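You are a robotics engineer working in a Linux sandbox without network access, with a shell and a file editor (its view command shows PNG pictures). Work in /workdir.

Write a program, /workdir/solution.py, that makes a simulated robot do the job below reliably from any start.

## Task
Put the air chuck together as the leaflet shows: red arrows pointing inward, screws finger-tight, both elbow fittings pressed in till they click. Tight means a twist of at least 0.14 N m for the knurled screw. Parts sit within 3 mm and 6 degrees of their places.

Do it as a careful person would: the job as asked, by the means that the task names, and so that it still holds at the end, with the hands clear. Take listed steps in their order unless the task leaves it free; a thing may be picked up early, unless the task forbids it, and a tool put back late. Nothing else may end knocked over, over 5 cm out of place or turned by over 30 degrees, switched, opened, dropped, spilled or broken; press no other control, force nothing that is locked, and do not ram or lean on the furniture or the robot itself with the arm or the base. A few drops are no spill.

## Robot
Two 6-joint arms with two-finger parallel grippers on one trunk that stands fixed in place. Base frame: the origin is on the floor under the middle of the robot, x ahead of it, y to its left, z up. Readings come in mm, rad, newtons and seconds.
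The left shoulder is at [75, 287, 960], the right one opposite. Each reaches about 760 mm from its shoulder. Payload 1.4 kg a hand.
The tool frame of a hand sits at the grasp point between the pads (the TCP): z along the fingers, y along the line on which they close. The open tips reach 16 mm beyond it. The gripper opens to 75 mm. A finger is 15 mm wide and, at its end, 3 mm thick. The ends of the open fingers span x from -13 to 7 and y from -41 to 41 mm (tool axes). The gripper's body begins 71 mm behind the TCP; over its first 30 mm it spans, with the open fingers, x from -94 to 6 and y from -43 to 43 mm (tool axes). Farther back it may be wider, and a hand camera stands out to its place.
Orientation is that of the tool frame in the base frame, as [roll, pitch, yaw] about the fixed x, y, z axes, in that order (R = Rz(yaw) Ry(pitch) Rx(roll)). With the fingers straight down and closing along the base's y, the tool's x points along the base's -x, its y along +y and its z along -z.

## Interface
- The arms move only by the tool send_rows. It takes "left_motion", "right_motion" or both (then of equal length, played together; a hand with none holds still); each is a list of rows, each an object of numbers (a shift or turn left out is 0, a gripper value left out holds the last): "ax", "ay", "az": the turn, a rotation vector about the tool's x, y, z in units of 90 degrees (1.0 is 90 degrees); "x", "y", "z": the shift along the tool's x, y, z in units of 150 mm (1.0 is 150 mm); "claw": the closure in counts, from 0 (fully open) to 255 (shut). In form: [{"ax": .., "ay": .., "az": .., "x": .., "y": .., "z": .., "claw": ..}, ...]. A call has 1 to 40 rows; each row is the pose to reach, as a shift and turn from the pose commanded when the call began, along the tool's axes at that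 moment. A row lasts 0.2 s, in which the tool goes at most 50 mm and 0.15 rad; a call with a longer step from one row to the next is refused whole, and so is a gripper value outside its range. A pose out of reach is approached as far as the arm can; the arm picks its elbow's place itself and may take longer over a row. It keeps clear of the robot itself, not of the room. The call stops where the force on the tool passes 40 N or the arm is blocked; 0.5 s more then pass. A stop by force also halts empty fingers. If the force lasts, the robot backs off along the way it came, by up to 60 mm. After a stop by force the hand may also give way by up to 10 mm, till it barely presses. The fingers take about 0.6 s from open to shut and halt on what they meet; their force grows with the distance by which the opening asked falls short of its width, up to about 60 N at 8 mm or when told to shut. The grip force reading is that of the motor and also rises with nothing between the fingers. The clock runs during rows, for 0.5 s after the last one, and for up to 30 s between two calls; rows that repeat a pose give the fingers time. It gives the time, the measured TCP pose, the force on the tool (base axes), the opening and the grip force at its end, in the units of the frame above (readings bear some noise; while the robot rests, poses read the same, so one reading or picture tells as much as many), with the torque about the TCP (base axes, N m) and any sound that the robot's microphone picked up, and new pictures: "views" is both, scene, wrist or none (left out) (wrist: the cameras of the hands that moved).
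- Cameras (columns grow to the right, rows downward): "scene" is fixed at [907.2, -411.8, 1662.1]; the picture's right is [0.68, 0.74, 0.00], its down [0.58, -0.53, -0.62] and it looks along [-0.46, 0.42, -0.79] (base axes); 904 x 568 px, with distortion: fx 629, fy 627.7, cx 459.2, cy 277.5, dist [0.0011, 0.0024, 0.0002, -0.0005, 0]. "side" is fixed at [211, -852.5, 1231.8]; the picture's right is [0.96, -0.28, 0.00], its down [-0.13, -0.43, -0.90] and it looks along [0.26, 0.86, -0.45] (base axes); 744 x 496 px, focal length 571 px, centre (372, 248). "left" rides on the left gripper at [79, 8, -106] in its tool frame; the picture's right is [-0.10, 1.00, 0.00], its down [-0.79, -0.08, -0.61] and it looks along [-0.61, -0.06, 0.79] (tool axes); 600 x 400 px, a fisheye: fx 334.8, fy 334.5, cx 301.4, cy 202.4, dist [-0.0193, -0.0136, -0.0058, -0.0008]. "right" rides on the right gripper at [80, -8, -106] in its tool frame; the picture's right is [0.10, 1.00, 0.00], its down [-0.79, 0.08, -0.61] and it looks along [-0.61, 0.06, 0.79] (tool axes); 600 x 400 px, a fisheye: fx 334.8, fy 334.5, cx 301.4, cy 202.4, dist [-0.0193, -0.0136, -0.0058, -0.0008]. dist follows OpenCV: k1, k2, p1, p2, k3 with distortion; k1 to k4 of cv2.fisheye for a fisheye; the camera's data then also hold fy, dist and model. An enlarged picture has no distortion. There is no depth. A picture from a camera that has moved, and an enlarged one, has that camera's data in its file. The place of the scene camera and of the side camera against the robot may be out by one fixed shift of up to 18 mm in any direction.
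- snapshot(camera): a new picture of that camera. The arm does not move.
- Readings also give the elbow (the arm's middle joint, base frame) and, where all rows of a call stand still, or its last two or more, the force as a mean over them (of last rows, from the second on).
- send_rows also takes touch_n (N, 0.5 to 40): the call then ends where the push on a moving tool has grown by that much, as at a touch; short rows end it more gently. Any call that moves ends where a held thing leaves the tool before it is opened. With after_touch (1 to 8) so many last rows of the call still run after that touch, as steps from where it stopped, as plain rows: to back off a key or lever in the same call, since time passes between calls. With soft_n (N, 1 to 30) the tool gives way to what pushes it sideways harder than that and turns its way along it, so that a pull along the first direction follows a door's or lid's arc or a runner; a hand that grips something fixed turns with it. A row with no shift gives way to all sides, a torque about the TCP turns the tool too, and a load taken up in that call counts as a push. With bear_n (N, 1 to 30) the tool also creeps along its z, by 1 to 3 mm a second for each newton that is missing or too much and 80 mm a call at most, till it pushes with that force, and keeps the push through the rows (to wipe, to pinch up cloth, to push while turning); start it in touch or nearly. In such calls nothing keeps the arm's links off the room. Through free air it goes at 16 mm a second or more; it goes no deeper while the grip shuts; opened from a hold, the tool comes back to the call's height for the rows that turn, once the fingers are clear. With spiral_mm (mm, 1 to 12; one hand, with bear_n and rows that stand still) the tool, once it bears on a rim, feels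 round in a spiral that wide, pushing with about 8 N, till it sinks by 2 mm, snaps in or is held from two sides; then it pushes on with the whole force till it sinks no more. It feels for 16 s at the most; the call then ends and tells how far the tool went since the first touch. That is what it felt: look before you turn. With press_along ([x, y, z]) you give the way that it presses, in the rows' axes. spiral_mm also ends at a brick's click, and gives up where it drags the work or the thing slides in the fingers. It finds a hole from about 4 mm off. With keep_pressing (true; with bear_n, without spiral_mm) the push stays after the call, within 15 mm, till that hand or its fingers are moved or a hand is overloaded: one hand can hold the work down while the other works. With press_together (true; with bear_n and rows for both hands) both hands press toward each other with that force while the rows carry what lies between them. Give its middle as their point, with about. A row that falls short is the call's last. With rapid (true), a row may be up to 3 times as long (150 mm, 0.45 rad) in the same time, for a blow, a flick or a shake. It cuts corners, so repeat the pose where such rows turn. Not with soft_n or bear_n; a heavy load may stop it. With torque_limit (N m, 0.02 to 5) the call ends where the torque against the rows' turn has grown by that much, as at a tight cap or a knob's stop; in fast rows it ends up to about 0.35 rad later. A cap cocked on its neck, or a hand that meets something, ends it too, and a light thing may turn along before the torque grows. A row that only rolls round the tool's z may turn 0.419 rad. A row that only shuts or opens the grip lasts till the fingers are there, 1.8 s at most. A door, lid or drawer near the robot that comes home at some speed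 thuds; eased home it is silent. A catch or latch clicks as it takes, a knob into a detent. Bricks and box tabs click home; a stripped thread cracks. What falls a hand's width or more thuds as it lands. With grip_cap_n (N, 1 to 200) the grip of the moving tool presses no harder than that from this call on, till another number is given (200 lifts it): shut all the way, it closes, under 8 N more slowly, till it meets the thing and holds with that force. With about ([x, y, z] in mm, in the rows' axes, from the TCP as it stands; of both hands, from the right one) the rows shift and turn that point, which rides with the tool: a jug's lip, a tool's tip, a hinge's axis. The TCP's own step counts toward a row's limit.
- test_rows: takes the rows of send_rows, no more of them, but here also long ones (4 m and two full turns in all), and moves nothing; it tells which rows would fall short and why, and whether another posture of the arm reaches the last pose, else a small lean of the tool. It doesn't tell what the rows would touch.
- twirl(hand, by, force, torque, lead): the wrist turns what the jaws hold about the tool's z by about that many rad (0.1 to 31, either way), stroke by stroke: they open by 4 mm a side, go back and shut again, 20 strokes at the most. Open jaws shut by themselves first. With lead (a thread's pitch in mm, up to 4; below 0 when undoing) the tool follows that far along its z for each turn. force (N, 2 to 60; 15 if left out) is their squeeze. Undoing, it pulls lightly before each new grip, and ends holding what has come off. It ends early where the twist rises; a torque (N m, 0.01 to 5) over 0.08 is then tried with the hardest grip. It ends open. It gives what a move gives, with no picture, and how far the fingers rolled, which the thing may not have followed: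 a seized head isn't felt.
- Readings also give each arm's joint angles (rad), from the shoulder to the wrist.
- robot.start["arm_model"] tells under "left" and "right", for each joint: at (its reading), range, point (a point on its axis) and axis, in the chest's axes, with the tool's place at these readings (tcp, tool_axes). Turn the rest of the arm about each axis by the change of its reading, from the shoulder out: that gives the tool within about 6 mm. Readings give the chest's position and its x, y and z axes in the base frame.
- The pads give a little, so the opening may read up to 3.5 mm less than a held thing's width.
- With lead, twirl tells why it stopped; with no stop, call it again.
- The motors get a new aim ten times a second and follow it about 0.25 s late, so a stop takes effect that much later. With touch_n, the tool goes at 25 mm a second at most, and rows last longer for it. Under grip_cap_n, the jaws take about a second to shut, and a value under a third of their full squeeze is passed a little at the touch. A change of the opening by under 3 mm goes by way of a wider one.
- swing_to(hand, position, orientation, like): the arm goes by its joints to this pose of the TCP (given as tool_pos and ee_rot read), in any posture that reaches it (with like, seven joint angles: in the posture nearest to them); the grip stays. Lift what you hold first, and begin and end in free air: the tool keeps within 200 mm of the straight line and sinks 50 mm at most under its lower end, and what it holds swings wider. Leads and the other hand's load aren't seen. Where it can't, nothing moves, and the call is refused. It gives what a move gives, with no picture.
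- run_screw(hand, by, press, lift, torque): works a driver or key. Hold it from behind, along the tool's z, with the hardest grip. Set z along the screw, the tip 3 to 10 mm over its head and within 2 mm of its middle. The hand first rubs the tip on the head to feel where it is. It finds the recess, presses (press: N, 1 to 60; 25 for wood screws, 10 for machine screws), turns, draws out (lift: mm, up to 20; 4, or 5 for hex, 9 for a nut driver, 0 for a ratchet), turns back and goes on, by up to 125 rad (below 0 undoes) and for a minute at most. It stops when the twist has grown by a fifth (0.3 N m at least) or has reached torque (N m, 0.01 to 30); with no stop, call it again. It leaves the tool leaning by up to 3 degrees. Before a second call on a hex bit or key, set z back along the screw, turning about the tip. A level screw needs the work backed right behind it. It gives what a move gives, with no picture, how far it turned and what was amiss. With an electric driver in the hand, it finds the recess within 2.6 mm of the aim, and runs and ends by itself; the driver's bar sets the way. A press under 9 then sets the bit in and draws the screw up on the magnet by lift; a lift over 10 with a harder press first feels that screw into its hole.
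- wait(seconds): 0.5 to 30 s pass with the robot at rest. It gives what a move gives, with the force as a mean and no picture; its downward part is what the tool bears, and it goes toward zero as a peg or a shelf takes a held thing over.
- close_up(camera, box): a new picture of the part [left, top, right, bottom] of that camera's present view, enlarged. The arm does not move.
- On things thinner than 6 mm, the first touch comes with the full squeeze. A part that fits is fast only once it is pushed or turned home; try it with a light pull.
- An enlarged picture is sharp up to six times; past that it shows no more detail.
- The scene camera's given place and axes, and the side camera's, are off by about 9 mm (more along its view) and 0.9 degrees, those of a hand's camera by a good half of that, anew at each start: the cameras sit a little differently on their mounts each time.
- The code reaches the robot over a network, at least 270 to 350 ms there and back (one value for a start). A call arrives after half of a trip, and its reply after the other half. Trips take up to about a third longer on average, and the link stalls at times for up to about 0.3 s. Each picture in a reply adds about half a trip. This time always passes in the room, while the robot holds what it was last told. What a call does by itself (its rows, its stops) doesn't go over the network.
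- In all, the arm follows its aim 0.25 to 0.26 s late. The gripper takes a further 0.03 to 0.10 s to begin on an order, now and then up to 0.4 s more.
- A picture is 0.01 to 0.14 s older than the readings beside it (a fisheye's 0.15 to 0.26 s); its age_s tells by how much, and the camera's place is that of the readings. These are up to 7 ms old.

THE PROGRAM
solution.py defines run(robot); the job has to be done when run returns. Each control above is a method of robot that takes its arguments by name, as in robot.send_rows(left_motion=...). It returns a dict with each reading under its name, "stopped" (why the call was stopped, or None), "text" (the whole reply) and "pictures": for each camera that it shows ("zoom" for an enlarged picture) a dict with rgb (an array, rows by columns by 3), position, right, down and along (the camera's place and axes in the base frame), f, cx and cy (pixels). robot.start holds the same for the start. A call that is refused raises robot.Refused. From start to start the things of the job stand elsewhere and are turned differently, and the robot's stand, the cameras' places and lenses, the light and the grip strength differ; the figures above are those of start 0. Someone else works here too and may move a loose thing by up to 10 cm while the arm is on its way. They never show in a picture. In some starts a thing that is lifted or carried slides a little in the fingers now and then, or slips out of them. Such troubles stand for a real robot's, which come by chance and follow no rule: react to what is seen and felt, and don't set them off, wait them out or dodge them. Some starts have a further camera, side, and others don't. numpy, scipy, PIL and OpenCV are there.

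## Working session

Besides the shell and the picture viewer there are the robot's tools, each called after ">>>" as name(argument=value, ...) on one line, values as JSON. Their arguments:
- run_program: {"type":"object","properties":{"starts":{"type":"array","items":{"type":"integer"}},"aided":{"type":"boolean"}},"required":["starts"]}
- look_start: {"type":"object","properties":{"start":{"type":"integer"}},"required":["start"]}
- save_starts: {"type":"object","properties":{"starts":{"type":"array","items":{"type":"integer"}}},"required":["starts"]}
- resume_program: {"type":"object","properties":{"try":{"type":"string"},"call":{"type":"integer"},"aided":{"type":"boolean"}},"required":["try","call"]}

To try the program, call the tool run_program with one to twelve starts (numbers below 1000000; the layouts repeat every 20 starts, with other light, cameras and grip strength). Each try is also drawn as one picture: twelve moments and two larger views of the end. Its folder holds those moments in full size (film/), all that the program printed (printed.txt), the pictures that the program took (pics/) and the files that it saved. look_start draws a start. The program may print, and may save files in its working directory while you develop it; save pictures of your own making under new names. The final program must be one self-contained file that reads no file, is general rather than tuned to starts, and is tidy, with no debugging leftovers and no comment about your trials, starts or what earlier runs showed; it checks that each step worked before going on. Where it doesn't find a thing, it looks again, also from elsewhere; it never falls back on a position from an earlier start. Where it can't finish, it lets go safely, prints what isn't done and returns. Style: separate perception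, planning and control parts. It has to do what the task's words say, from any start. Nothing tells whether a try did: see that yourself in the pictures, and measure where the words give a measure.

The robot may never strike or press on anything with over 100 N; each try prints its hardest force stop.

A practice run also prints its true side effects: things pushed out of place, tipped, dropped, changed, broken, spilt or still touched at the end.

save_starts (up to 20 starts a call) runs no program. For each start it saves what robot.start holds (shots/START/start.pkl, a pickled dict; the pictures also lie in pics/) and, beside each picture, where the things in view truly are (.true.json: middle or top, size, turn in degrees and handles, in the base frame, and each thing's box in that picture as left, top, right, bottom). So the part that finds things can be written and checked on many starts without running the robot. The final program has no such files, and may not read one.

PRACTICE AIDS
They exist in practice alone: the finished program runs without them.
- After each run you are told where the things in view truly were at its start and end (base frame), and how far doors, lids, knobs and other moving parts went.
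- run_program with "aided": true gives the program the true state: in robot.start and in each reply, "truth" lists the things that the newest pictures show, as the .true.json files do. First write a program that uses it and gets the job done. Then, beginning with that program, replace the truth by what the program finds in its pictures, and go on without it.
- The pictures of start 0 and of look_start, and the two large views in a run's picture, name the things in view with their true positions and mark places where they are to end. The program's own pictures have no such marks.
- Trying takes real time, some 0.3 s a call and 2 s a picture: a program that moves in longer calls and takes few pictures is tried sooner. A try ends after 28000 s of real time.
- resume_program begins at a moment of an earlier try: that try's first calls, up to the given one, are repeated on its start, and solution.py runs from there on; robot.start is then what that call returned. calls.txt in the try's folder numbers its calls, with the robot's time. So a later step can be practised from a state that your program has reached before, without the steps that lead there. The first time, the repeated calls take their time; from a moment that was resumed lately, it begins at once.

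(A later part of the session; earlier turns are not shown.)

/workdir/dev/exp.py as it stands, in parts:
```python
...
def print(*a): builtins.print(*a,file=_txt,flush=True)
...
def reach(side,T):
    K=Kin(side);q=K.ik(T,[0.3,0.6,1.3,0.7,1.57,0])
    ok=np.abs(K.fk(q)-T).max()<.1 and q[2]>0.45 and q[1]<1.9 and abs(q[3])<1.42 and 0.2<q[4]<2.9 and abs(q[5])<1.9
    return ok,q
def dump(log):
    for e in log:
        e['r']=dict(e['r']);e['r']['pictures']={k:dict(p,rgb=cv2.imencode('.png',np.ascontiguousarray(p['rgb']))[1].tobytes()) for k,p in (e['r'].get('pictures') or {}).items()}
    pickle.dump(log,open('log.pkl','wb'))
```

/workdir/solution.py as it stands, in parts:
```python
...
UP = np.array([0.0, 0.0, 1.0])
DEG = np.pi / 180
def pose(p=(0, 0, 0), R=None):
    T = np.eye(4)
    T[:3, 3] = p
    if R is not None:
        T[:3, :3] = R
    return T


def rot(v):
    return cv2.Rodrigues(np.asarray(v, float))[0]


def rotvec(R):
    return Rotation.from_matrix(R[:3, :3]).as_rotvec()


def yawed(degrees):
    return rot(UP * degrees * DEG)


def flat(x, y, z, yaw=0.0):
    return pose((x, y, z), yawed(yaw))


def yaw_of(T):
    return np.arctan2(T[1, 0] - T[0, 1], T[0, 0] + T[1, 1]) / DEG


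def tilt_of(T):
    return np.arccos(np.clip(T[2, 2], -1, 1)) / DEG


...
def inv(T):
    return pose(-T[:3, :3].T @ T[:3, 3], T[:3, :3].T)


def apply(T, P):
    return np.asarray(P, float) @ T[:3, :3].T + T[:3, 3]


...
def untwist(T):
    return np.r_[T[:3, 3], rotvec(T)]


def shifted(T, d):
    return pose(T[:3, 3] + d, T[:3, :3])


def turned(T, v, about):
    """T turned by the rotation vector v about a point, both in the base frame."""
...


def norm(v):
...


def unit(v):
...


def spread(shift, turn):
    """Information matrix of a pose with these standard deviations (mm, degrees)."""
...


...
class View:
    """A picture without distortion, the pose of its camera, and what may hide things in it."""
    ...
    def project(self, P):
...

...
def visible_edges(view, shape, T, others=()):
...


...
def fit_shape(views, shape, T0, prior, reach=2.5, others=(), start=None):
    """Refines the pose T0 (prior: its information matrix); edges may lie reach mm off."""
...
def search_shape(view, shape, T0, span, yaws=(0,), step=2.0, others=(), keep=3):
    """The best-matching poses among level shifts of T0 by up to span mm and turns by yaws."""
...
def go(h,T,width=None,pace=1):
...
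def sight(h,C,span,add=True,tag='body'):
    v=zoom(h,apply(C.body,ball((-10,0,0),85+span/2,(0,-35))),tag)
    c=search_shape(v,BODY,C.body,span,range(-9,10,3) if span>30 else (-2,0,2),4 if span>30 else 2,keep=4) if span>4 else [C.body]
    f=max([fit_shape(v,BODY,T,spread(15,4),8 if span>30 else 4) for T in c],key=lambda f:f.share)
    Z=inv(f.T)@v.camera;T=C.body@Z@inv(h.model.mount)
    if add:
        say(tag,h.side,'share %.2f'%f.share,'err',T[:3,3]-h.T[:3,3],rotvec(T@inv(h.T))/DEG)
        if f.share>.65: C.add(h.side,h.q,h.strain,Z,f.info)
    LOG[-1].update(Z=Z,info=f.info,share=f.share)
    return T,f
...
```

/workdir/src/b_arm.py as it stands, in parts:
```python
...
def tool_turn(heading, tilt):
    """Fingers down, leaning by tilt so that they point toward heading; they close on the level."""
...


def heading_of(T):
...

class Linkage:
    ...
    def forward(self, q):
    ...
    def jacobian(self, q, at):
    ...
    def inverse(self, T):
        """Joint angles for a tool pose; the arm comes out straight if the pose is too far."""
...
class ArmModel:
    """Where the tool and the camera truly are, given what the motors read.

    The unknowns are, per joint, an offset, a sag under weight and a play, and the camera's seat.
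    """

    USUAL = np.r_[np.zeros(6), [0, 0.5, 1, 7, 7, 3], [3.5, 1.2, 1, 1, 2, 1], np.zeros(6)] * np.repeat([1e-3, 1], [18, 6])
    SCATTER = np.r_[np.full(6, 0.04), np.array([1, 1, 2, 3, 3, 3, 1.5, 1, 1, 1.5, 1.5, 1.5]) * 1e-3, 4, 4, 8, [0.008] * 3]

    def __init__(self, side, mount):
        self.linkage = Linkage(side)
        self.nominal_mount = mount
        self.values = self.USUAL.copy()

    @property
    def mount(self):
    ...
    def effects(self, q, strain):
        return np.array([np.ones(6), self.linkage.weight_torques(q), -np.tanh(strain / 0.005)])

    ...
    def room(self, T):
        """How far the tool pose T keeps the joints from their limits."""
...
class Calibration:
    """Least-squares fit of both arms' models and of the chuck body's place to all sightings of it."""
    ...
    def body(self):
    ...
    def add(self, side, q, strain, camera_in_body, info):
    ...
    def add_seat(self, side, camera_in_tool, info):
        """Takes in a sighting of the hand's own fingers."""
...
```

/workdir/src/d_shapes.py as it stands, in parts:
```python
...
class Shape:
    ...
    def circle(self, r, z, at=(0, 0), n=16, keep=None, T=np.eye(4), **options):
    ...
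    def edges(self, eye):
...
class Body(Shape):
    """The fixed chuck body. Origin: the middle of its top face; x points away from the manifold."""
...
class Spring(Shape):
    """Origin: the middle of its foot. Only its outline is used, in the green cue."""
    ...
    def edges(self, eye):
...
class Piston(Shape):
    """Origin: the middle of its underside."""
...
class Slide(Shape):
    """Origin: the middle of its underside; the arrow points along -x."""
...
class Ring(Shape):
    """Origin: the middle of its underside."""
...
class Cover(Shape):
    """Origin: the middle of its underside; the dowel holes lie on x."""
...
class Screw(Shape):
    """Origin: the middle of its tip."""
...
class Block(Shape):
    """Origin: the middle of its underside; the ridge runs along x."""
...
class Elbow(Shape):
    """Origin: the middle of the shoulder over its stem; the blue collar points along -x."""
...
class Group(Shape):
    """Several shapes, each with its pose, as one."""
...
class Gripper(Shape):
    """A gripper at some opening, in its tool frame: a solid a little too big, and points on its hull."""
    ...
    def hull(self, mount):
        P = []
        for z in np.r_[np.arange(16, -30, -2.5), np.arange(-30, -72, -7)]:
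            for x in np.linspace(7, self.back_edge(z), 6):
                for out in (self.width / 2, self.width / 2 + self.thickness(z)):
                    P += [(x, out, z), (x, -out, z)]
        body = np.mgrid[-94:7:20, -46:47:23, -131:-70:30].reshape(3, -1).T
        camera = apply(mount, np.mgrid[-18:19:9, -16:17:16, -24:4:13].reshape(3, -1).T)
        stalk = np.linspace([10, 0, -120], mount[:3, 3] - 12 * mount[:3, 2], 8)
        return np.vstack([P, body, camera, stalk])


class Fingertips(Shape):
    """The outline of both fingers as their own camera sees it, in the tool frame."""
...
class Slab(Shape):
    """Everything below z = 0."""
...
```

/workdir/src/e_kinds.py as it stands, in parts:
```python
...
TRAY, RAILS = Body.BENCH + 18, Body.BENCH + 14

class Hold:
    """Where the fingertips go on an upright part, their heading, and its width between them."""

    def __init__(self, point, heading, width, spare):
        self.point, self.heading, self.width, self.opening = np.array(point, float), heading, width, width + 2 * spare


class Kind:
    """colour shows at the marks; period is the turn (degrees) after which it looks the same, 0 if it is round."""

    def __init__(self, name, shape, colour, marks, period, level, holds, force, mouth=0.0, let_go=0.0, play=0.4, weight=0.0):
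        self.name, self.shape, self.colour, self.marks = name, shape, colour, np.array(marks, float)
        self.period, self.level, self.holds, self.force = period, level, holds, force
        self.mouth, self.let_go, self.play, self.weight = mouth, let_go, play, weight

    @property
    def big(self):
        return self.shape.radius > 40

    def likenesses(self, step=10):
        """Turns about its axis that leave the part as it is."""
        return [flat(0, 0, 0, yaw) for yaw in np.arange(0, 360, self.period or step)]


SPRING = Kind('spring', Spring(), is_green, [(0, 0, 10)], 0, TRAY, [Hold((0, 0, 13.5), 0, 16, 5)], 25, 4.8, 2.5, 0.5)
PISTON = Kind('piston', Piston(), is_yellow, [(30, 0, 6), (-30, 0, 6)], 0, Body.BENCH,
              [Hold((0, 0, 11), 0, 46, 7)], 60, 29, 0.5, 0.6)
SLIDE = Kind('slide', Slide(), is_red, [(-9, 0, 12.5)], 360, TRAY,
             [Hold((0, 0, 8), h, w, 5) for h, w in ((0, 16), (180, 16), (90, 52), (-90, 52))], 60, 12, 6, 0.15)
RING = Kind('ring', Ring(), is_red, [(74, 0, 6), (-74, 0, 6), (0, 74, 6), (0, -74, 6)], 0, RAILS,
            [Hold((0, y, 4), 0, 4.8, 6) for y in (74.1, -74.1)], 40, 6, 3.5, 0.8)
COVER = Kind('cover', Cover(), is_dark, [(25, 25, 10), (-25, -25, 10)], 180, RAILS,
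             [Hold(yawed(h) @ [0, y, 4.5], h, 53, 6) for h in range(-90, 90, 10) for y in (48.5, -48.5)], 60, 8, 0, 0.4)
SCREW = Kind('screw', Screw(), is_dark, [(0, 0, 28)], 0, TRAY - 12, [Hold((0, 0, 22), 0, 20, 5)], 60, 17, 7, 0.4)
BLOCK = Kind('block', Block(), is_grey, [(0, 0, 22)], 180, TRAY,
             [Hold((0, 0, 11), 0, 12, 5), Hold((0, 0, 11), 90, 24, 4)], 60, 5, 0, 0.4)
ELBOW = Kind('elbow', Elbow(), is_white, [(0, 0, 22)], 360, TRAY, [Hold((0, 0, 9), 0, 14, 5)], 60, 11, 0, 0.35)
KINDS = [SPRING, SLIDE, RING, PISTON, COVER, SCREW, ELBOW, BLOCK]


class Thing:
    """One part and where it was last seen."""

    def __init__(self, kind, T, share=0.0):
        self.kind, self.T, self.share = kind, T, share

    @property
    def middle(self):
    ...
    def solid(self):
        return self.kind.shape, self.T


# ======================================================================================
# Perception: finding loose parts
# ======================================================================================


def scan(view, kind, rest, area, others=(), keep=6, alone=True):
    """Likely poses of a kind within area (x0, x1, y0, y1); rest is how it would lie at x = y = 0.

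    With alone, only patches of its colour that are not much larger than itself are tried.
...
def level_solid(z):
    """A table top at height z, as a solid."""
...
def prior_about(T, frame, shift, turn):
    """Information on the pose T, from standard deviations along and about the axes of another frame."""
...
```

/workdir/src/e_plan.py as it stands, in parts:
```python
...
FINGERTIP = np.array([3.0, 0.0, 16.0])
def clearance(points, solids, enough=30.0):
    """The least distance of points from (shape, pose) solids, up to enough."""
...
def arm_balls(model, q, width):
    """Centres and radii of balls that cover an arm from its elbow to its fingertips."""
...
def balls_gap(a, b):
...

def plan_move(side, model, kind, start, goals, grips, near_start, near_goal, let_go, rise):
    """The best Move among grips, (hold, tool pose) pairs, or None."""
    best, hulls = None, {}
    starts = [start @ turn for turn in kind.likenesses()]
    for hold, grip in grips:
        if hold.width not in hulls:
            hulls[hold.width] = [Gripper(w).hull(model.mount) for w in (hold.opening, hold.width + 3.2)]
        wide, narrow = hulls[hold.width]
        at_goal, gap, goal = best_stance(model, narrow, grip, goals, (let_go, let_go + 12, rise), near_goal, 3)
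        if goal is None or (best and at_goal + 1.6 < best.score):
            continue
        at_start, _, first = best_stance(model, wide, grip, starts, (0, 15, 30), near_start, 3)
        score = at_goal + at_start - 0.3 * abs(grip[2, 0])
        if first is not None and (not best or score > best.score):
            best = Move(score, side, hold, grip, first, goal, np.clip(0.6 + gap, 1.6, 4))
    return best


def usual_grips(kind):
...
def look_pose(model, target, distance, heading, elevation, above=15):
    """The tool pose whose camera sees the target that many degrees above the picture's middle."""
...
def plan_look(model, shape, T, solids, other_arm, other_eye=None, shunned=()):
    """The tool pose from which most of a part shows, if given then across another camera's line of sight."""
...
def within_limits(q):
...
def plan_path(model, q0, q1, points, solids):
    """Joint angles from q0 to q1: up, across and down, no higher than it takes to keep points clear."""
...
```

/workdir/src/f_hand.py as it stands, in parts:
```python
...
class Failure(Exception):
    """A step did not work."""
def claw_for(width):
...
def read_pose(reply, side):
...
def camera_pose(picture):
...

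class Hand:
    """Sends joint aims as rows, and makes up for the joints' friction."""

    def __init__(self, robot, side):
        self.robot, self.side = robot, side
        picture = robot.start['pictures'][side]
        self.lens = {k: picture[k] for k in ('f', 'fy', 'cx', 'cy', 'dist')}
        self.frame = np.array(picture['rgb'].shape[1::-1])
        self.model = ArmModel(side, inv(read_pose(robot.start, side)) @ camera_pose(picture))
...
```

```bash
cd /workdir; python - <<'E'
s=open('src/b_arm.py').read()
s=s.replace("-np.tanh(strain / 0.005)","-np.tanh(strain / 0.002)").replace("[3.5, 1.2, 1, 1, 2, 1]","[2.4, 1.2, 0.5, 0.3, 1.6, 0.6]").replace("4, 4, 8, [0.008] * 3]","4, 4, 8, [0.008] * 3]")
open('src/b_arm.py','w').write(s)
s=open('src/f_hand.py').read()
a=s.index('class Hand:')
s=s[:a]+'''def row_length(A, B):
    """The step between two poses, as a share of a long row."""
    d = untwist(inv(A) @ B)
    return max(norm(d[:3]) / 44, norm(d[3:]) / 0.135)


class Hand:
    """Sends joint aims as rows. The aims lead the joints by what their friction and the load take."""

    STIFFNESS = np.array([80.0, 80, 80, 10, 10, 10])
    FRICTION = np.array([5.0, 17, 10, 8, 11, 8]) * 1e-3

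    def __init__(self, robot, side):
        self.robot, self.side, self.other = robot, side, None
        picture = robot.start['pictures'][side]
        self.lens = {k: picture[k] for k in ('f', 'fy', 'cx', 'cy', 'dist')}
        self.frame = np.array(picture['rgb'].shape[1::-1])
        self.model = ArmModel(side, inv(read_pose(robot.start, side)) @ camera_pose(picture))
        self.linkage = self.model.linkage
        self.take(robot.start)
        self.aim = self.linkage.inverse(read_pose(robot.start, side))
        self.leads = np.outer([-1, 1], self.FRICTION)
        self.way = np.zeros(6)
        self.fix = np.eye(4)
        self.load = None

    def take(self, reply):
        """Joint angles from the coarse joint readings and the finer pose reading together."""
        q, read = np.delete(reply[self.side + '_joint angles'], 2), read_pose(reply, self.side)
        T = self.linkage.forward(q)
        J, W = self.linkage.jacobian(q, T[:3, 3]), spread(0.08, 0.07)
        error = np.r_[read[:3, 3] - T[:3, 3], rotvec(read @ inv(T))]
        self.q = q + np.linalg.solve(J.T @ W @ J + np.eye(6) / 0.0007 ** 2, J.T @ W @ error)
        self.width = reply[self.side + '_grip_width']

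    @property
    def strain(self):
        return self.aim - self.q

    @property
    def T(self):
        """The tool's pose: the arm's model, with the correction from the last sight of the chuck."""
        return self.fix @ self.model.tool(self.q, self.strain)

    @property
    def camera(self):
        return self.T @ self.model.mount

    @property
    def carried(self):
        """The pose of the part in the fingers; load holds it in the tool's frame."""
        return self.T @ self.load.T

    @property
    def solids(self):
        return [(Gripper(self.width), self.T)] + ([(self.load.kind.shape, self.carried)] if self.load else [])

    @property
    def balls(self):
        return arm_balls(self.model, self.q, self.width)

    def joints(self, T, strain=None):
        return self.model.joints(inv(self.fix) @ T, self.strain if strain is None else strain)

    def play(self, aims, width=None, **options):
        """Runs joint aims, one a row unless a step is too long. Raises Failure where the arm stops short."""
        rows = []
        for a, b in zip([self.aim, *aims], aims):
            n = int(row_length(self.linkage.forward(a), self.linkage.forward(b)) * 1.02) + 1
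            rows += list(np.linspace(a, b, n + 1)[1:])
        for first in range(0, len(rows), 40):
            base, motion = inv(self.linkage.forward(self.aim)), []
            for q in rows[first:first + 40]:
                step = untwist(base @ self.linkage.forward(q)) / np.repeat([150, np.pi / 2], 3)
                motion.append(dict(zip(('x', 'y', 'z', 'ax', 'ay', 'az'), map(float, step))))
                if width is not None:
                    motion[-1]['claw'] = claw_for(width)
            reply = self.robot.send_rows(**{self.side + '_motion': motion}, **options)
            self.take(reply)
            self.other.take(reply)
            self.aim = np.array(q)
            if reply['stopped'] or 'out of reach' in reply:
                say('STOP', reply['text'][:700])  #DBG
                self.aim, self.way = self.q.copy(), np.zeros(6)
                raise Failure(f'the {self.side} arm stopped short')
        return reply

    def effort(self, q, force, point, torque=(0, 0, 0)):
        """The lead with which the tool exerts a force (N) at a point of its own frame, and a torque (N m)."""
        J = self.linkage.jacobian(q, apply(self.linkage.forward(q), point))
        return (J[:3].T @ force / 1000 + J[3:].T @ torque) / self.STIFFNESS

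    def lead(self, q, way):
        """The lead that bears the load and takes the share way of each joint's friction."""
        lead = self.leads.mean(0) + way * (self.leads[1] - self.leads[0]) / 2
        return lead + self.effort(q, UP * self.load.kind.weight, self.load.middle) if self.load else lead

    def resting_lead(self, q, way):
        return self.lead(q, np.where(way < 0, -1, 1) * [0.65, 0.35, 0.35, 0.35, 0.4, 0.4])

    def learn(self, target, moved):
        """Corrects the leads of the joints that have just moved by what they fell short."""
        for j in np.flatnonzero(moved):
            k = int(self.way[j] > 0)
            change = np.clip(0.6 * (target[j] - self.q[j]), -0.008, 0.008)
            self.leads[k, j] += change
            self.leads[1 - k, j] += change * (0.5 if 0 < j < 4 else -0.5)
        middle, half = self.leads.mean(0), (self.leads[1] - self.leads[0]) / 2
        half = np.clip(half, 0.3 * self.FRICTION, 1.8 * self.FRICTION)
        self.leads = np.clip(middle, -0.04, 0.04) + np.outer([-1, 1], half)

    def paced(self, path, pace):
        """The path cut into rows that gather speed and lose it gently."""
        poses = [self.linkage.forward(q) for q in path]
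        at = np.r_[0, np.cumsum([row_length(A, B) + 1e-6 for A, B in zip(poses, poses[1:])])]
        marks = [0.0]
        while marks[-1] < at[-1]:
            marks.append(marks[-1] + min(pace, 0.12 + 0.8 * marks[-1], 0.03 + 0.4 * (at[-1] - marks[-1])))
        return np.array([np.interp(marks[1:], at, joint) for joint in np.transpose(path)]).T

    def follow(self, path, width=None, pace=0.85, free=True):
        """Goes along a path of joint angles and comes to rest at its end."""
        last, aims, run = self.q, [], np.zeros(6)
        for q in self.paced([self.q, *path], pace):
            self.way = np.clip(self.way + (q - last) / 0.001, -1, 1)
            run = np.where((q - last) * run < 0, 0, run) + q - last
            aims.append(q + self.lead(q, self.way))
            last = q
        self.play(aims + [aims[-1]] * 2 + [last + self.resting_lead(last, self.way)], width)
        say('   follow', self.side, 'err', (self.q - last) * 1e3, 'way', self.way, 'run', run * 1e3)  #DBG
        if free:
            self.learn(last, np.abs(run) > 0.004)

    def line(self, T, level_first=0.5):
        """Joint angles along a line to the tool pose T, of which the level shift and the turn come first."""
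        A, q = self.T, self.joints(T)
        strain = self.resting_lead(q, np.where(np.abs(q - self.q) > 0.004, q - self.q, self.way))
        shift, turn = T[:3, 3] - A[:3, 3], rotvec(T @ inv(A))
        path = []
        for u in np.linspace(0, 1, int(norm(shift) / 4 + norm(turn) / 0.05) + 3)[1:]:
            v = min(u / level_first, 1)
            B = pose(A[:3, 3] + shift * [v, v, u], rot(turn * v) @ A[:3, :3])
            path.append(within_limits(self.joints(B, self.strain + (strain - self.strain) * v)))
        return path

    def move(self, T, width=None, pace=0.3, free=True):
        self.follow(self.line(T), width, pace, free)

    def rise(self, height, width=None):
        self.move(shifted(self.T, UP * height), width, free=False)

    def nudge(self, step):
        """Turns only those joints for which step is not zero."""
        moved, target = step != 0, self.q + step
        self.way = np.where(moved, np.sign(step), self.way)
        ramp = [self.q + step * u + self.lead(target, self.way) for u in (0, 0.5, 1, 1, 1)]
        self.play([np.where(moved, aim, self.aim) for aim in ramp + [target + self.resting_lead(target, self.way)]])
        say('   nudge', step * 1e3, 'err', (self.q - target) * 1e3)  #DBG
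        self.learn(target, moved)

    def relax(self):
        """Takes all pressure off, where the tool is."""
        rest = self.q + self.resting_lead(self.q, self.way)
        self.play([(self.aim + rest) / 2, rest])

    def press(self, point, force, sway=0.0, rounds=2, ahead=0.0):
        """Pushes a point of the tool straight down, swaying round with a level force so that it finds its way.

        The aim runs ahead mm down with it. Ends still pushing.
        """
        q = self.q
        down = self.joints(shifted(self.T, -UP * ahead)) - self.joints(self.T)
        n, aims = 6 * rounds + 4, []
        for k in range(1, n + 1):
            u, level = min(k / max(3, ahead / 4), 1), sway * min(k / 4, 1) * (k < n - 2)
            F = np.array([level * np.cos(k * np.pi / 3), level * np.sin(k * np.pi / 3), -force * u])
            at = q + down * u
            aims.append(at + self.lead(at, np.tanh(down / 0.004)) + self.effort(at, F, point, UP * F[0] * 0.05))
        return self.play(aims)

    def set_jaws(self, width, force=200):
        return self.play([self.aim] * 2, width, grip_cap_n=force)

    def picture(self, points, margin=6):
        """An enlarged picture that takes in these points."""
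        X = apply(inv(self.camera), points)
        r = np.hypot(X[:, 0], X[:, 1])
        angle = np.minimum(np.arctan2(r, X[:, 2]), 1.2)
        bent = angle * np.polyval([*self.lens['dist'][::-1], 1], angle ** 2) / np.maximum(r, 1e-6)
        uv = X[:, :2] * bent[:, None] * [self.lens['f'], self.lens['fy']] + [self.lens['cx'], self.lens['cy']]
        low, high = np.maximum(uv.min(0) - margin, [90, 0]), np.minimum(uv.max(0) + margin, self.frame - [90, 0])
        if np.any(high - low < 20):
            raise Failure('the place to look at is out of sight')
        return self.robot.close_up(camera=self.side, box=[int(v) for v in (*low, *high)])['pictures']['zoom']
'''
open('src/f_hand.py','w').write(s)
s=open('src/e_kinds.py').read()
a=s.index('class Hold:');b=s.index('KINDS = [')
s=s[:a]+'''class Hold:
    """Where the fingertips go on an upright part, their heading, and its width between them.

    short is how far above its seat the part must be let go, because the fingers are in the way.
    """

    def __init__(self, point, heading, width, short=0.0):
        self.point, self.heading, self.width, self.short = np.array(point, float), heading, width, short
        self.opening = width + 11


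class Kind:
    """colour shows at the marks; period is the turn (degrees) after which it looks the same, 0 if it is round.

    level is the height at which it is laid out, depth how far it sinks into its seat, and play how far off it may
    come down on that (mm). weight and squeeze are in N.
    """

    def __init__(self, name, shape, colour, marks, period, level, holds, depth, play, weight, squeeze=200):
        self.name, self.shape, self.colour, self.marks = name, shape, colour, np.array(marks, float)
        self.period, self.level, self.holds = period, level, holds
        self.depth, self.play, self.weight, self.squeeze = depth, play, weight, squeeze

    @property
    def big(self):
        return self.shape.radius > 40

    def likenesses(self):
        """Turns about its axis that leave the part as it is."""
        return [flat(0, 0, 0, yaw) for yaw in np.arange(0, 360, self.period or 10)]


SPRING = Kind('spring', Spring(), is_green, [(0, 0, 10)], 0, TRAY, [Hold((0, 0, 13), 0, 16)], 4.8, 0.45, 0.1, 25)
PISTON = Kind('piston', Piston(), is_yellow, [(30, 0, 6), (-30, 0, 6)], 0, Body.BENCH, [Hold((0, 0, 11), 0, 46)],
              29, 0.6, 2.0)
SLIDE = Kind('slide', Slide(), is_red, [(-9, 0, 12.5)], 360, TRAY,
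             [Hold((-4, 0, 6), 0, 16), Hold((-5, 0, 6), 180, 16), Hold((0, 0, 7.5), 90, 52, 7), Hold((0, 0, 7.5), -90, 52, 7)],
             12, 0.15, 0.5)
RING = Kind('ring', Ring(), is_red, [(74, 0, 6), (-74, 0, 6), (0, 74, 6), (0, -74, 6)], 0, RAILS,
            [Hold((0, y, 4), 0, 4.8, 4.5) for y in (74.1, -74.1)], 6, 0.7, 0.2, 40)
COVER = Kind('cover', Cover(), is_dark, [(25, 25, 10), (-25, -25, 10)], 180, RAILS,
             [Hold(yawed(h) @ [0, y, 4.5], h, 55) for h in range(-90, 90, 10) for y in (47.5, -47.5)], 8, 0.4, 4.0)
SCREW = Kind('screw', Screw(), is_dark, [(0, 0, 28)], 0, TRAY - 12, [Hold((0, 0, 22), 0, 20)], 17, 0.4, 0.3)
BLOCK = Kind('block', Block(), is_grey, [(0, 0, 22)], 180, TRAY, [Hold((0, 0, 11), 0, 12), Hold((0, 0, 11), 90, 24)],
             5, 0.4, 0.4)
ELBOW = Kind('elbow', Elbow(), is_white, [(0, 0, 22)], 360, TRAY, [Hold((0, 0, 9), 0, 14)], 11, 0.35, 0.1)
'''+s[b:]
s=s.replace('''    def __init__(self, kind, T, share=0.0):
        self.kind, self.T, self.share = kind, T, share
''','''    def __init__(self, kind, T, share=0.0):
        self.kind, self.T, self.share = kind, T, share
        self.doubt = np.eye(3) * 9.0
''').replace('''        return self.kind.shape, self.T
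''','''        return self.kind.shape, self.T

    def update(self, fit, eye):
        """Takes in a new sighting, which says little about the distance from its camera."""
        seen = apply(fit.T, self.kind.shape.middle)
        error, ray = seen - self.middle, unit(seen - eye)
        doubt = 0.1 * np.eye(3) + np.outer(ray, ray) * (0.3 + 0.12 * norm(seen - eye) / self.kind.shape.radius) ** 2
        before = self.doubt + np.eye(3) * (0.4 if norm(np.cross(error, ray)) < 5 else 100)
        gain = before @ np.linalg.inv(before + doubt)
        self.T, self.doubt, self.share = shifted(fit.T, gain @ error - error), before - gain @ before, fit.share
''')
open('src/e_kinds.py','w').write(s)
s=open('src/e_plan.py').read()
s=s.replace("near_start, near_goal, let_go, rise):","near_start, near_goal, rise):").replace("(let_go, let_go + 12, rise)","(hold.short, hold.short + 12, rise)").replace("score = at_goal + at_start - 0.3 * abs(grip[2, 0])","score = at_goal + at_start - 0.4 * grip[2, 0] ** 2")
open('src/e_plan.py','w').write(s)
s=open('src/d_shapes.py').read()
s=s.replace("np.mgrid[-18:19:9, -16:17:16, -24:4:13]","np.mgrid[-20:21:10, -18:19:18, -26:5:15]")
open('src/d_shapes.py','w').write(s)
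E
cat > src/g_cell.py <<'E'


# ======================================================================================
# The work cell: both hands, what is known of the bench, and the ways to look and to travel
# ======================================================================================

BODY = Body()


def ring_of_points(centre, radius, heights=(0,)):
    a = np.arange(12) * np.pi / 6
    return np.vstack([centre + np.c_[radius * np.cos(a), radius * np.sin(a), np.full(12, z)] for z in heights])


class Cell:
    def __init__(self, robot):
        self.left, self.right = self.hands = Hand(robot, 'left'), Hand(robot, 'right')
        self.left.other, self.right.other = self.right, self.left
        self.body = flat(560, 0, 804)
        self.loose, self.fitted = [], []

    def hand(self, side):
        return self.left if side == 'left' else self.right

    def level(self, z):
        return self.body[2, 3] + z

    def solids(self, but=None):
        """Everything known on the bench."""
        return [(BODY, self.body)] + [thing.solid for thing in self.fitted + self.loose if thing is not but]

    # ---- travelling

    def travel(self, hand, T, width=None, but=None):
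        """Takes the tool to the pose T over everything on the bench; the other arm makes way if need be."""
        hand.fix = np.eye(4)
        points = Gripper(hand.width if width is None else width).hull(hand.model.mount)[::2]
        if hand.load:
            points = np.vstack([points, apply(hand.load.T, hand.load.kind.shape.edges(np.full(3, 300.0))[0])])
        solids = self.solids(but) + [level_solid(self.level(TRAY))]
        path = plan_path(hand.model, hand.q, within_limits(hand.joints(T)), points, solids)
        gaps = [balls_gap(arm_balls(hand.model, q, 75), hand.other.balls) for q in path[::2]]
        if min(gaps) < min(gaps[0] - 3, 10) and not hand.other.load:
            self.park(hand.other)
        hand.follow(path[1:], width, 0.5 if hand.load else 0.85)

    def park(self, hand):
        self.travel(hand, self.lookout(hand), 75)

    def lookout(self, hand, out=330, aside=300, tilt=12):
        return pose((out, aside * hand.linkage.sign, self.level(156)), tool_turn(0, tilt))

    # ---- looking

    def view(self, hand, points):
        return View(hand.picture(points), hand.camera, hand.solids[:1] + hand.other.solids[:1])

    def register(self, hand, centre, radius, extra=()):
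        """A view of the chuck round a point; the chuck's edges in it tell where the camera truly is."""
        view = self.view(hand, ring_of_points(centre, radius, (-0.3 * radius, 0.3 * radius)))
        covers = [thing for thing in self.fitted if thing.kind is COVER]
        chuck = Group([(BODY, np.eye(4))] + [(COVER.shape, inv(self.body) @ thing.T) for thing in covers])
        others = [thing.solid for thing in self.fitted if thing.kind is not COVER] + list(extra)
        others += hand.solids[1:] + hand.other.solids[1:]
        prior = prior_about(self.body, pose(centre), 2.0, 0.4)
        fit = fit_shape(view, chuck, self.body, prior, 2.5, others)
        if fit.share < 0.68:
            starts = search_shape(view, chuck, self.body, 8, (0,), 1.0, others)
            fits = [fit_shape(view, chuck, self.body, prior / 4, 4, others, T) for T in starts]
            fit = max([fit, *fits], key=lambda f: f.share)
        correction = self.body @ inv(fit.T)
        say('  register', hand.side, 'share %.2f' % fit.share, fit.count, 'corr', apply(correction, centre) - centre, rotvec(correction) / DEG)  #DBG
        if fit.share > 0.5 and fit.count > 60:
            hand.fix = correction @ hand.fix
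            view.camera = hand.camera
            view.blockers = hand.solids[:1] + hand.other.solids[:1]
            view.chuck = (chuck, self.body)  #DBG
            return view
        shot('register', view, [(chuck, fit.T)], others)  #DBG
        raise Failure('the chuck is not recognised')

    def watch(self, watcher, shape, T, shunned=()):
        """Puts a hand's camera where it sees a part across the other camera's line of sight."""
        worker = watcher.other
        solids = self.solids() + worker.solids[:1] + [level_solid(self.level(TRAY))]
        solids = [solid for solid in solids if solid[1] is not T]
        tool = plan_look(watcher.model, shape, T, solids, worker.balls, worker.camera[:3, 3], shunned)
        if tool is None:
            raise Failure('there is no place to watch from')
        say(' watch from', tool[:3, 3], heading_of(tool), 180 - tilt_of(tool))  #DBG
        self.travel(watcher, tool, 75)

    # ---- calibration

    def sight_fingers(self, hand, calibration):
        """Finds where the camera sits on the hand from its own fingers."""
        T, info, mount = np.eye(4), spread(8, 0.5), hand.model.mount
        for width, span in ((75, 8), (25, 0)):
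            hand.set_jaws(width)
            corners = [(0, -width / 2 - 22, 20), (0, width / 2 + 22, 20), (7, 0, -30), (16, 0, 32)]
            view = View(hand.picture(apply(hand.T, corners)), mount)
            offsets = {(a * 0.7 - c * 0.6, b, a * 0.6 + c * 0.8) for a in (-span, 0, span) for b in (-span, 0, span)
                       for c in (-span, 0, span)}
            fit = max((fit_shape(view, Fingertips(width), T, info, 2 + span / 2, start=shifted(T, d)) for d in offsets),
                      key=lambda f: f.share)
            say('tips', hand.side, width, fit.share, untwist(fit.T) * [1, 1, 1, 57, 57, 57])  #DBG
            if fit.share < 0.7:
                return False
            T, info = fit.T, info + fit.info
        calibration.add_seat(hand.side, inv(T) @ mount, info)
        return True

    def sight_body(self, hand, calibration, span):
        """Adds a sighting of the chuck body, which may be span mm off its supposed place."""
        view = self.view(hand, ring_of_points(apply(self.body, (-10, 0, 0)), 85 + span / 2, (0, -35)))
        wide = span > 30
        starts = search_shape(view, BODY, self.body, span, range(-12, 13, 3) if wide else (-2, 0, 2), 4 if wide else 2,
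                              keep=5 if wide else 3)
        fit = max((fit_shape(view, BODY, T, spread(15, 4), 8 if wide else 4) for T in starts), key=lambda f: f.share)
        say('body', hand.side, 'share %.2f' % fit.share, fit.count, 'off', untwist(inv(self.body) @ fit.T) * [1, 1, 1, 57, 57, 57])  #DBG
        if fit.share < 0.68:
            shot('body', view, [(BODY, fit.T)])  #DBG
            return False
        calibration.add(hand.side, hand.q, hand.strain, inv(fit.T) @ view.camera, fit.info)
        self.body = calibration.body
        return True

    def calibrate(self):
        """Finds the chuck body, and from several sides of it the errors of both arms."""
        calibration = Calibration({hand.side: hand.model for hand in self.hands}, self.body[:3, 3])
        for hand in self.hands:
            hand.follow([hand.joints(self.lookout(hand, 380, 300, 0))], 75)
        stations = [(260, -30, 40, 10), (220, -85, 25, 10), (220, 12, 28, 10), (170, -30, 22, 0), (200, -55, 38, 15),
                    (300, -5, 30, 0), (260, -60, 30, 15), (240, -15, 35, 15), (200, -45, 28, 10)]
        for hand in self.hands:
            for aside in (300, 380, 220):
                if self.sight_fingers(hand, calibration):
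                    break
                self.travel(hand, self.lookout(hand, 420, aside, 10))
            else:
                raise Failure(f'the {hand.side} camera does not find its fingers')
            sightings = 0
            for distance, heading, elevation, above in stations:
                T = look_pose(hand.model, self.body[:3, 3], distance, heading * hand.linkage.sign, elevation, above)
                if sightings < 6 and hand.model.room(T) > 0.02:
                    self.travel(hand, T, 75)
                    sightings += self.sight_body(hand, calibration, 18 if sightings else 80)
            if sightings < 4:
                raise Failure('the chuck body is not found')
            self.park(hand)
        say('calibrated', calibration.place, *[h.model.values * np.r_[[1e3] * 18, 1, 1, 1, 1e3, 1e3, 1e3] for h in self.hands], sep='\n')  #DBG

    # ---- finding loose parts

    def survey(self, hand, kinds, station=(330, 300, 12), reach=(320, 740, 90, 540)):
        """Looks over one half of the bench and notes the parts of these kinds that it sees."""
        sign = hand.linkage.sign
        self.travel(hand, self.lookout(hand, *station), 75)
        area = (*reach[:2], *sorted(sign * np.array(reach[2:])))
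        view = self.view(hand, [(x, y, self.level(TRAY)) for x in area[:2] for y in area[2:]])
        for kind in kinds:
            self.loose = [thing for thing in self.loose if thing.kind is not kind or thing.T[1, 3] * sign < 0]
            support = [level_solid(self.level(TRAY if kind is SCREW else kind.level) - 1)]
            box = area if kind.big else (area[0], 530, *area[2:])
            poses = scan(view, kind, pose((0, 0, self.level(kind.level))), box, support, 3 if kind.big else 8)
            for fit in sorted((refine(view, kind, T, support) for T in poses), key=lambda f: -f.share):
                thing = Thing(kind, fit.T, fit.share)
                taken = clearance(apply(fit.T, kind.marks), self.solids()) < 4
                if fit.share > (0.42 if kind.big else 0.62) and fit.count > 40 and not taken:
                    self.loose.append(thing)
        say('survey', *[(t.kind.name, round(t.share, 2), *t.T[:3, 3].round().tolist(), round(float(yaw_of(t.T)))) for t in self.loose])  #DBG
        shot('survey', view, [t.solid for t in self.loose])  #DBG
E
cat > src/h_handle.py <<'E'


# ======================================================================================
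# Handling: taking a part up, bringing it over its seat, and setting it in
# ======================================================================================


class Handler:
    def __init__(self, cell):
        self.cell = cell

    def support(self, thing):
        """The surface that a loose thing lies on."""
        lift = {SCREW: 12, RING: -14, COVER: -14}.get(thing.kind, 0)
        return level_solid(thing.T[2, 3] + lift)

    def look_at(self, hand, thing, span):
        """Measures a loose thing anew with the hand's own camera."""
        shape = thing.kind.shape
        view = self.cell.view(hand, ring_of_points(thing.middle, shape.radius + span + 4, (-12, 12)))
        others = [(Slab(), shifted(self.support(thing)[1], -UP))] + self.cell.solids(thing)
        fit = refine(view, thing.kind, thing.T, others, span, 10 if span > 4 else 0, 3)
        say(' look', thing.kind.name, 'share %.2f' % fit.share, fit.count, 'moved', fit.T[:3, 3] - thing.T[:3, 3], 'yaw %.1f' % yaw_of(fit.T))  #DBG
        shot('look', view, [(shape, fit.T)], others)  #DBG
        if fit.share < 0.52:
            self.cell.loose.remove(thing)
            raise Failure(f'the {thing.kind.name} is not where it was')
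        thing.update(fit, view.camera[:3, 3])

    def take(self, thing, move):
        """Grips a loose thing and lifts it."""
        cell, kind, hold = self.cell, thing.kind, move.hold
        hand = cell.hand(move.side)
        thing.T = move.start

        def tool(lift=0.0):
            level = pose(thing.T[:3, 3], yawed(yaw_of(thing.T @ inv(move.start))) @ move.start[:3, :3])
            return shifted(level @ move.grip, UP * lift)

        cell.travel(hand, tool(55), min(hold.opening + 20, 75))
        self.look_at(hand, thing, 8)
        hand.move(tool(25), hold.opening)
        for _ in range(4):
            hand.move(tool(), pace=0.2)
            self.look_at(hand, thing, 3)
            off = hand.T[:3, :3].T @ (tool()[:3, 3] - hand.T[:3, 3])
            say(' grasp off', off, rotvec(inv(hand.T) @ tool()) / DEG)  #DBG
            if norm(off) < 1.8:
                break
            hand.rise(6)
        hand.set_jaws(0, kind.squeeze)
        say(' gripped', hand.width)  #DBG
        if abs(hand.width + 1 - hold.width) > 3.5:
            hand.set_jaws(hold.opening)
            hand.rise(40)
            cell.loose.remove(thing)
            raise Failure(f'the {kind.name} is not in the fingers')
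        seen = inv(hand.T) @ thing.T
        tip = apply(seen, hold.point)
        square = turned(inv(move.grip), [0, rotvec(seen @ move.grip)[1], 0], FINGERTIP)
        hand.load = Thing(kind, shifted(square, (tip - FINGERTIP) * [1, 0, 1]))
        cell.loose.remove(thing)
        hand.rise(32)

    def measure(self, hand, both=True):
        """Measures the carried part against the chuck, with its own camera and the other hand's."""
        cell, load = self.cell, hand.load
        centre = apply(hand.carried, load.kind.shape.middle)
        radius = max(load.kind.shape.radius + 14, 55)
        views = [cell.register(h, centre - UP * 8, radius) for h in ([hand, hand.other] if both else [hand])]
        for view in views:
            view.blockers = hand.solids[:1] + hand.other.solids[:1]
        prior = prior_about(hand.carried, hand.T @ pose(FINGERTIP), [2, 0.5, 2], [1, 3, 1])
        starts = [hand.carried]
        fit = fit_shape(views, load.kind.shape, hand.carried, prior, 2.5, cell.solids())
        if fit.share < 0.65:
            starts = [shifted(turned(hand.carried, hand.T[:3, 1] * a * DEG, apply(hand.T, FINGERTIP)), hand.T[:3, :3] @ d)
                      for a in (-8, 0, 8) for d in ((0, 0, 0), (3, 0, 0), (-3, 0, 0), (0, 0, 3), (0, 0, -3))]
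            fits = [fit_shape(views, load.kind.shape, hand.carried, prior / 4, 3, cell.solids(), T) for T in starts]
            fit = max([fit, *fits], key=lambda f: f.share)
        say(' measure share %.2f' % fit.share, fit.count, 'change', untwist(inv(hand.carried) @ fit.T) * [1, 1, 1, 57, 57, 57])  #DBG
        for view in views:  #DBG
            shot('measure', view, [(load.kind.shape, fit.T), view.chuck], cell.solids()[1:])  #DBG
        if fit.share < 0.4:
            raise Failure(f'the {load.kind.name} is not seen in the fingers')
        load.T = inv(hand.T) @ fit.T

    def landing(self, hand, foot, height):
        """Where a point of the tool comes down to this height if the shoulder alone moves; and the Jacobian."""
        point = apply(hand.T, foot)
        J = hand.linkage.jacobian(hand.q + hand.model.values[:6], point)[:3]
        return point + J[:, 1] * (height - point[2]) / J[2, 1], J - np.outer(J[:, 1], J[2] / J[2, 1]), J

    def approach(self, hand, mouth, gap=5.0):
        """Brings the part gap mm over the pose mouth, on the line along which the shoulder alone lowers it."""
        for _ in range(3):
            J = hand.linkage.jacobian(hand.joints(mouth @ inv(hand.load.T)), mouth[:3, 3])[:3, 1]
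            over = shifted(mouth, J / J[2] * gap)
            if hand.carried[2, 3] < over[2, 3] + 5:
                hand.rise(over[2, 3] + 8 - hand.carried[2, 3])
            hand.move(over @ inv(hand.load.T), pace=0.2)
            off, turn = self.errors(hand, mouth)
            say(' approach off', off, 'turn', turn, 'height %.1f' % (hand.carried[2, 3] - mouth[2, 3]))  #DBG
            if norm(off) < 3 and norm(turn) < 1.5 and hand.carried[2, 3] > mouth[2, 3] + 1.2:
                return

    def errors(self, hand, mouth):
        """By how much the part would miss the pose mouth: level shift (mm) and turn (degrees)."""
        point = self.landing(hand, hand.load.T[:3, 3], mouth[2, 3])[0]
        return (mouth[:3, 3] - point)[:2], rotvec(mouth @ inv(hand.carried)) / DEG

    def trim(self, hand, mouth, play):
        """Turns two wrist joints a little, till the part would come down on the pose mouth."""
        for _ in range(8):
            off = self.errors(hand, mouth)[0]
            say('  trim off', off)  #DBG
            if norm(off) < play:
                return
            J = self.landing(hand, hand.load.T[:3, 3], mouth[2, 3])[1][:2, 3:5]
            step = np.linalg.solve(J.T @ J + 100 * np.eye(2), J.T @ off)
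            step[np.abs(step) * np.linalg.norm(J, axis=0) < play / 2] = 0
            hand.nudge(np.r_[0, 0, 0, step, 0])

    def land(self, hand, height):
        """Lowers the part to this height with the shoulder alone."""
        J = self.landing(hand, hand.load.T[:3, 3], height)[2]
        hand.nudge(np.eye(6)[1] * (height - hand.carried[2, 3]) / J[2, 1], free=False)

    def insert(self, hand, goal, short):
        """Sets the carried part into its seat, as far as the fingers let it."""
        cell, kind = self.cell, hand.load.kind
        mouth = shifted(goal, UP * kind.depth)
        rim = cell.level(0) if kind is SPRING else mouth[2, 3]
        over = shifted(mouth, UP * (rim - mouth[2, 3] + 14))
        cell.travel(hand, over @ inv(hand.load.T))
        cell.watch(hand.other, kind.shape, hand.carried)
        for attempt in range(6):
            self.measure(hand)
            self.approach(hand, mouth)
            if kind is SPRING:
                cell.register(hand, apply(hand.carried, (0, 0, 45)), 70)
            else:
                self.measure(hand)
            self.trim(hand, mouth, kind.play)
            self.land(hand, mouth[2, 3] - 1.5)
            say(' landed', apply(inv(goal), hand.carried[:3, 3]), rotvec(inv(goal) @ hand.carried) / DEG)  #DBG
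            foot = hand.load.T[:3, 3]
            for sway in (0.6, 1.5):
                hand.press(foot, 2.0, sway, 1, max(hand.carried[2, 3] - goal[2, 3] - short, 0) * (sway < 1))
                left = hand.carried[2, 3] - goal[2, 3] - short
                say(' pressed', apply(inv(goal), hand.carried[:3, 3]), rotvec(inv(goal) @ hand.carried) / DEG)  #DBG
                if left < 1.8:
                    hand.relax()
                    say(' relaxed', apply(inv(goal), hand.carried[:3, 3]))  #DBG
                    return
            hand.relax()
            hand.rise(over[2, 3] - hand.carried[2, 3])
        raise Failure(f'the {kind.name} does not go in')

    def let_go(self, hand, spare, rise):
        """Opens the fingers by spare mm a side and lifts them off; returns the thing as it was let go."""
        thing = Thing(hand.load.kind, hand.carried)
        hand.load = None
        hand.relax()
        hand.set_jaws(hand.width + 1 + 2 * spare)
        hand.rise(rise)
        return thing

    def inspect(self, hand, thing):
        """Measures a thing in the chuck with both cameras; returns the share of its edges that were found."""
        cell, shape = self.cell, thing.kind.shape
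        cell.park(hand.other)
        solids = cell.solids() + [level_solid(cell.level(Body.BENCH))]
        tool = plan_look(hand.model, shape, thing.T, solids, hand.other.balls)
        cell.travel(hand, tool, 75)
        cell.watch(hand.other, shape, thing.T)
        views = [cell.register(h, thing.middle, max(shape.radius + 14, 65), [thing.solid]) for h in cell.hands]
        starts = [shifted(thing.T, UP * z) for z in (0, 2.5, 5)]
        fits = [fit_shape(views, shape, T, spread(2, 3), 2.5, cell.solids()) for T in starts]
        fit = max(fits, key=lambda f: f.share)
        say(' inspect share %.2f' % fit.share, fit.count, untwist(inv(thing.T) @ fit.T) * [1, 1, 1, 57, 57, 57])  #DBG
        for view in views:  #DBG
            shot('inspect', view, [(shape, fit.T), view.chuck], cell.solids()[1:])  #DBG
        return fit
E
python - <<'E'
s=open('/workdir/src/f_hand.py').read()
s=s.replace("    def nudge(self, step):","    def nudge(self, step, free=True):").replace("        self.learn(target, moved)\n\n    def relax","        self.learn(target, moved & free)\n\n    def relax")
open('/workdir/src/f_hand.py','w').write(s)
E
cat > dev/h.py <<'E'


# ---- development harness (not part of the final program)
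import pickle,traceback,base64,zlib,time as _time,os
np.set_printoptions(precision=2,suppress=True,linewidth=220)
_f=open('log.txt','w');_N=dict(calls=0,t=0,pic=0,t0=_time.time());VIEWS=[]
def say(*a,sep=' '): print('[%d %.0f]'%(_N['calls'],_N['t']),*a,sep=sep,file=_f,flush=True)
class Counted:
    def __init__(s,r): s.r=r;s.start=r.start
    def __getattr__(s,k):
        if k.startswith('__'): raise AttributeError(k)
        def call(**kw):
            _N['calls']+=1;r=getattr(s.r,k)(**kw);_N['t']=r.get('t',_N['t'])
            if r.get('sound') or 'sound' in r.get('text',''): say('SOUND',[l for l in r['text'].splitlines() if 'sound' in l])
            return r
        return call
def shot(tag,view,items,others=()):
    _N['pic']+=1;im=np.ascontiguousarray(np.clip((view.rgb/255.)**.75*255,0,255).astype('u1'))
    for it,col in zip(items,[(255,0,255),(0,255,0)]+[(0,255,255),(255,255,0)]*20):
        P,D,W=visible_edges(view,*it,[i for i in items if i is not it]+list(others))
        for u in view.project(apply(it[1],P)): cv2.circle(im,(int(u[0]*16),int(u[1]*16)),13,col,-1,cv2.LINE_AA,4)
    cv2.imwrite('s%03d.jpg'%_N['pic'],im[...,::-1],[cv2.IMWRITE_JPEG_QUALITY,85]);say('   shot',_N['pic'],tag)
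    pk=lambda L:[(type(s).__name__,getattr(s,'width',None),T) for s,T in L]
    VIEWS.append(dict(n=_N['pic'],tag=tag,jpg=cv2.imencode('.jpg',view.rgb,[cv2.IMWRITE_JPEG_QUALITY,95])[1].tobytes(),f=view.f,centre=view.centre,camera=view.camera,blockers=pk(view.blockers),items=pk(items),others=pk(others)))
_HK=('q','aim','leads','way','fix','width')
def _th(t): return t and (t.kind.name,{k:v for k,v in vars(t).items() if k!='kind'})
def _un(t):
    if not t: return None
    o=Thing([k for k in KINDS if k.name==t[0]][0],None);vars(o).update(t[1]);return o
def checkpoint(cell,name):
    s=dict(calls=_N['calls'],cell={k:v for k,v in vars(cell).items() if k not in('left','right','hands','loose','fitted')},loose=[_th(t) for t in cell.loose],fitted=[_th(t) for t in cell.fitted],
        hands=[dict({k:getattr(h,k) for k in _HK},lens=h.lens,frame=h.frame,mount=h.model.nominal_mount,values=h.model.values,load=_th(h.load)) for h in cell.hands])
    pickle.dump(s,open('cp_%s.pkl'%name,'wb'));say('CHECKPOINT',name,'real %.0f'%(_time.time()-_N['t0']))
def restore(robot):
    s=pickle.loads(zlib.decompress(base64.b64decode(STATE)));cell=Cell.__new__(Cell);vars(cell).update(s['cell']);_N['calls']=s['calls'];hs=[]
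    for side,d in zip(('left','right'),s['hands']):
        h=Hand.__new__(Hand);h.robot,h.side=robot,side;h.model=ArmModel(side,d['mount']);h.model.values=d['values'];h.linkage=h.model.linkage;h.lens,h.frame=d['lens'],d['frame']
        for k in _HK: setattr(h,k,d[k])
        h.load=_un(d['load']);hs.append(h)
    cell.left,cell.right=cell.hands=tuple(hs);hs[0].other,hs[1].other=hs[1],hs[0]
    cell.loose=[_un(t) for t in s['loose']];cell.fitted=[_un(t) for t in s['fitted']];return cell
def run(robot):
    robot=Counted(robot)
    try: exp(restore(robot) if STATE else Cell(robot))
    except Exception: say(traceback.format_exc());print(traceback.format_exc()[-500:])
    pickle.dump(VIEWS,open('views.pkl','wb'))
E
cat > dev/build.py <<'E'
"""build.py [files] [cp=runs/X/cp_name.pkl] | final"""
import sys,glob,base64,zlib,pickle
src=''.join(open(f).read() for f in sorted(glob.glob('/workdir/src/*.py')));state=''
if sys.argv[1:]==['final']: src=''.join(l for l in src.splitlines(True) if not l.rstrip().endswith('#DBG'))
else:
    src+=open('/workdir/dev/h.py').read()
    for f in sys.argv[1:]:
        if f.startswith('cp='):
            raw=open(f[3:],'rb').read();state=base64.b64encode(zlib.compress(raw)).decode();print('resume at call',pickle.loads(raw)['calls'])
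        else: src+='\n'+open(f).read()
    src+='\nSTATE=%r\n'%state
open('/workdir/solution.py','w').write(src);compile(src,'solution.py','exec');print(len(src.splitlines()),'lines')
E
cat > dev/x4.py <<'E'
def one(cell,kind,g,pickfrom=None):
    H=Handler(cell);th=min([t for t in cell.loose if t.kind is kind],key=lambda t:abs(t.T[1,3]));side='left' if th.T[1,3]>0 else 'right';hand=cell.hand(side);goal=cell.body@g
    m=plan_move(side,hand.model,kind,th.T,[goal@l for l in kind.likenesses()],usual_grips(kind),cell.solids(th)+[H.support(th)],cell.solids(th),kind.depth+(55 if kind is SPRING else 14))
    say('PLAN',kind.name,'sc %.2f tilt %.0f pick hd %.0f place hd %.0f'%(m.score,180-tilt_of(m.grip),heading_of(m.start@m.grip),heading_of(m.goal@m.grip)),m.hold.width,m.spare)
    H.take(th,m);checkpoint(cell,'held%d'%len(cell.fitted));H.insert(hand,m.goal,m.hold.short);t=H.let_go(hand,m.spare,kind.depth+(50 if kind is SPRING else 25));t.T=m.goal
    f=H.inspect(hand,t);cell.fitted.append(t);checkpoint(cell,'done%d'%len(cell.fitted))
def exp(cell):
    if not STATE:
        cell.calibrate();cell.survey(cell.left,KINDS[:4]);cell.survey(cell.right,KINDS[4:]);checkpoint(cell,'survey')
    for i in(0,2): one(cell,SPRING,flat(*Body.POCKETS[i],-49))
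E
python dev/build.py dev/x4.py
```

```text
1799 lines
```

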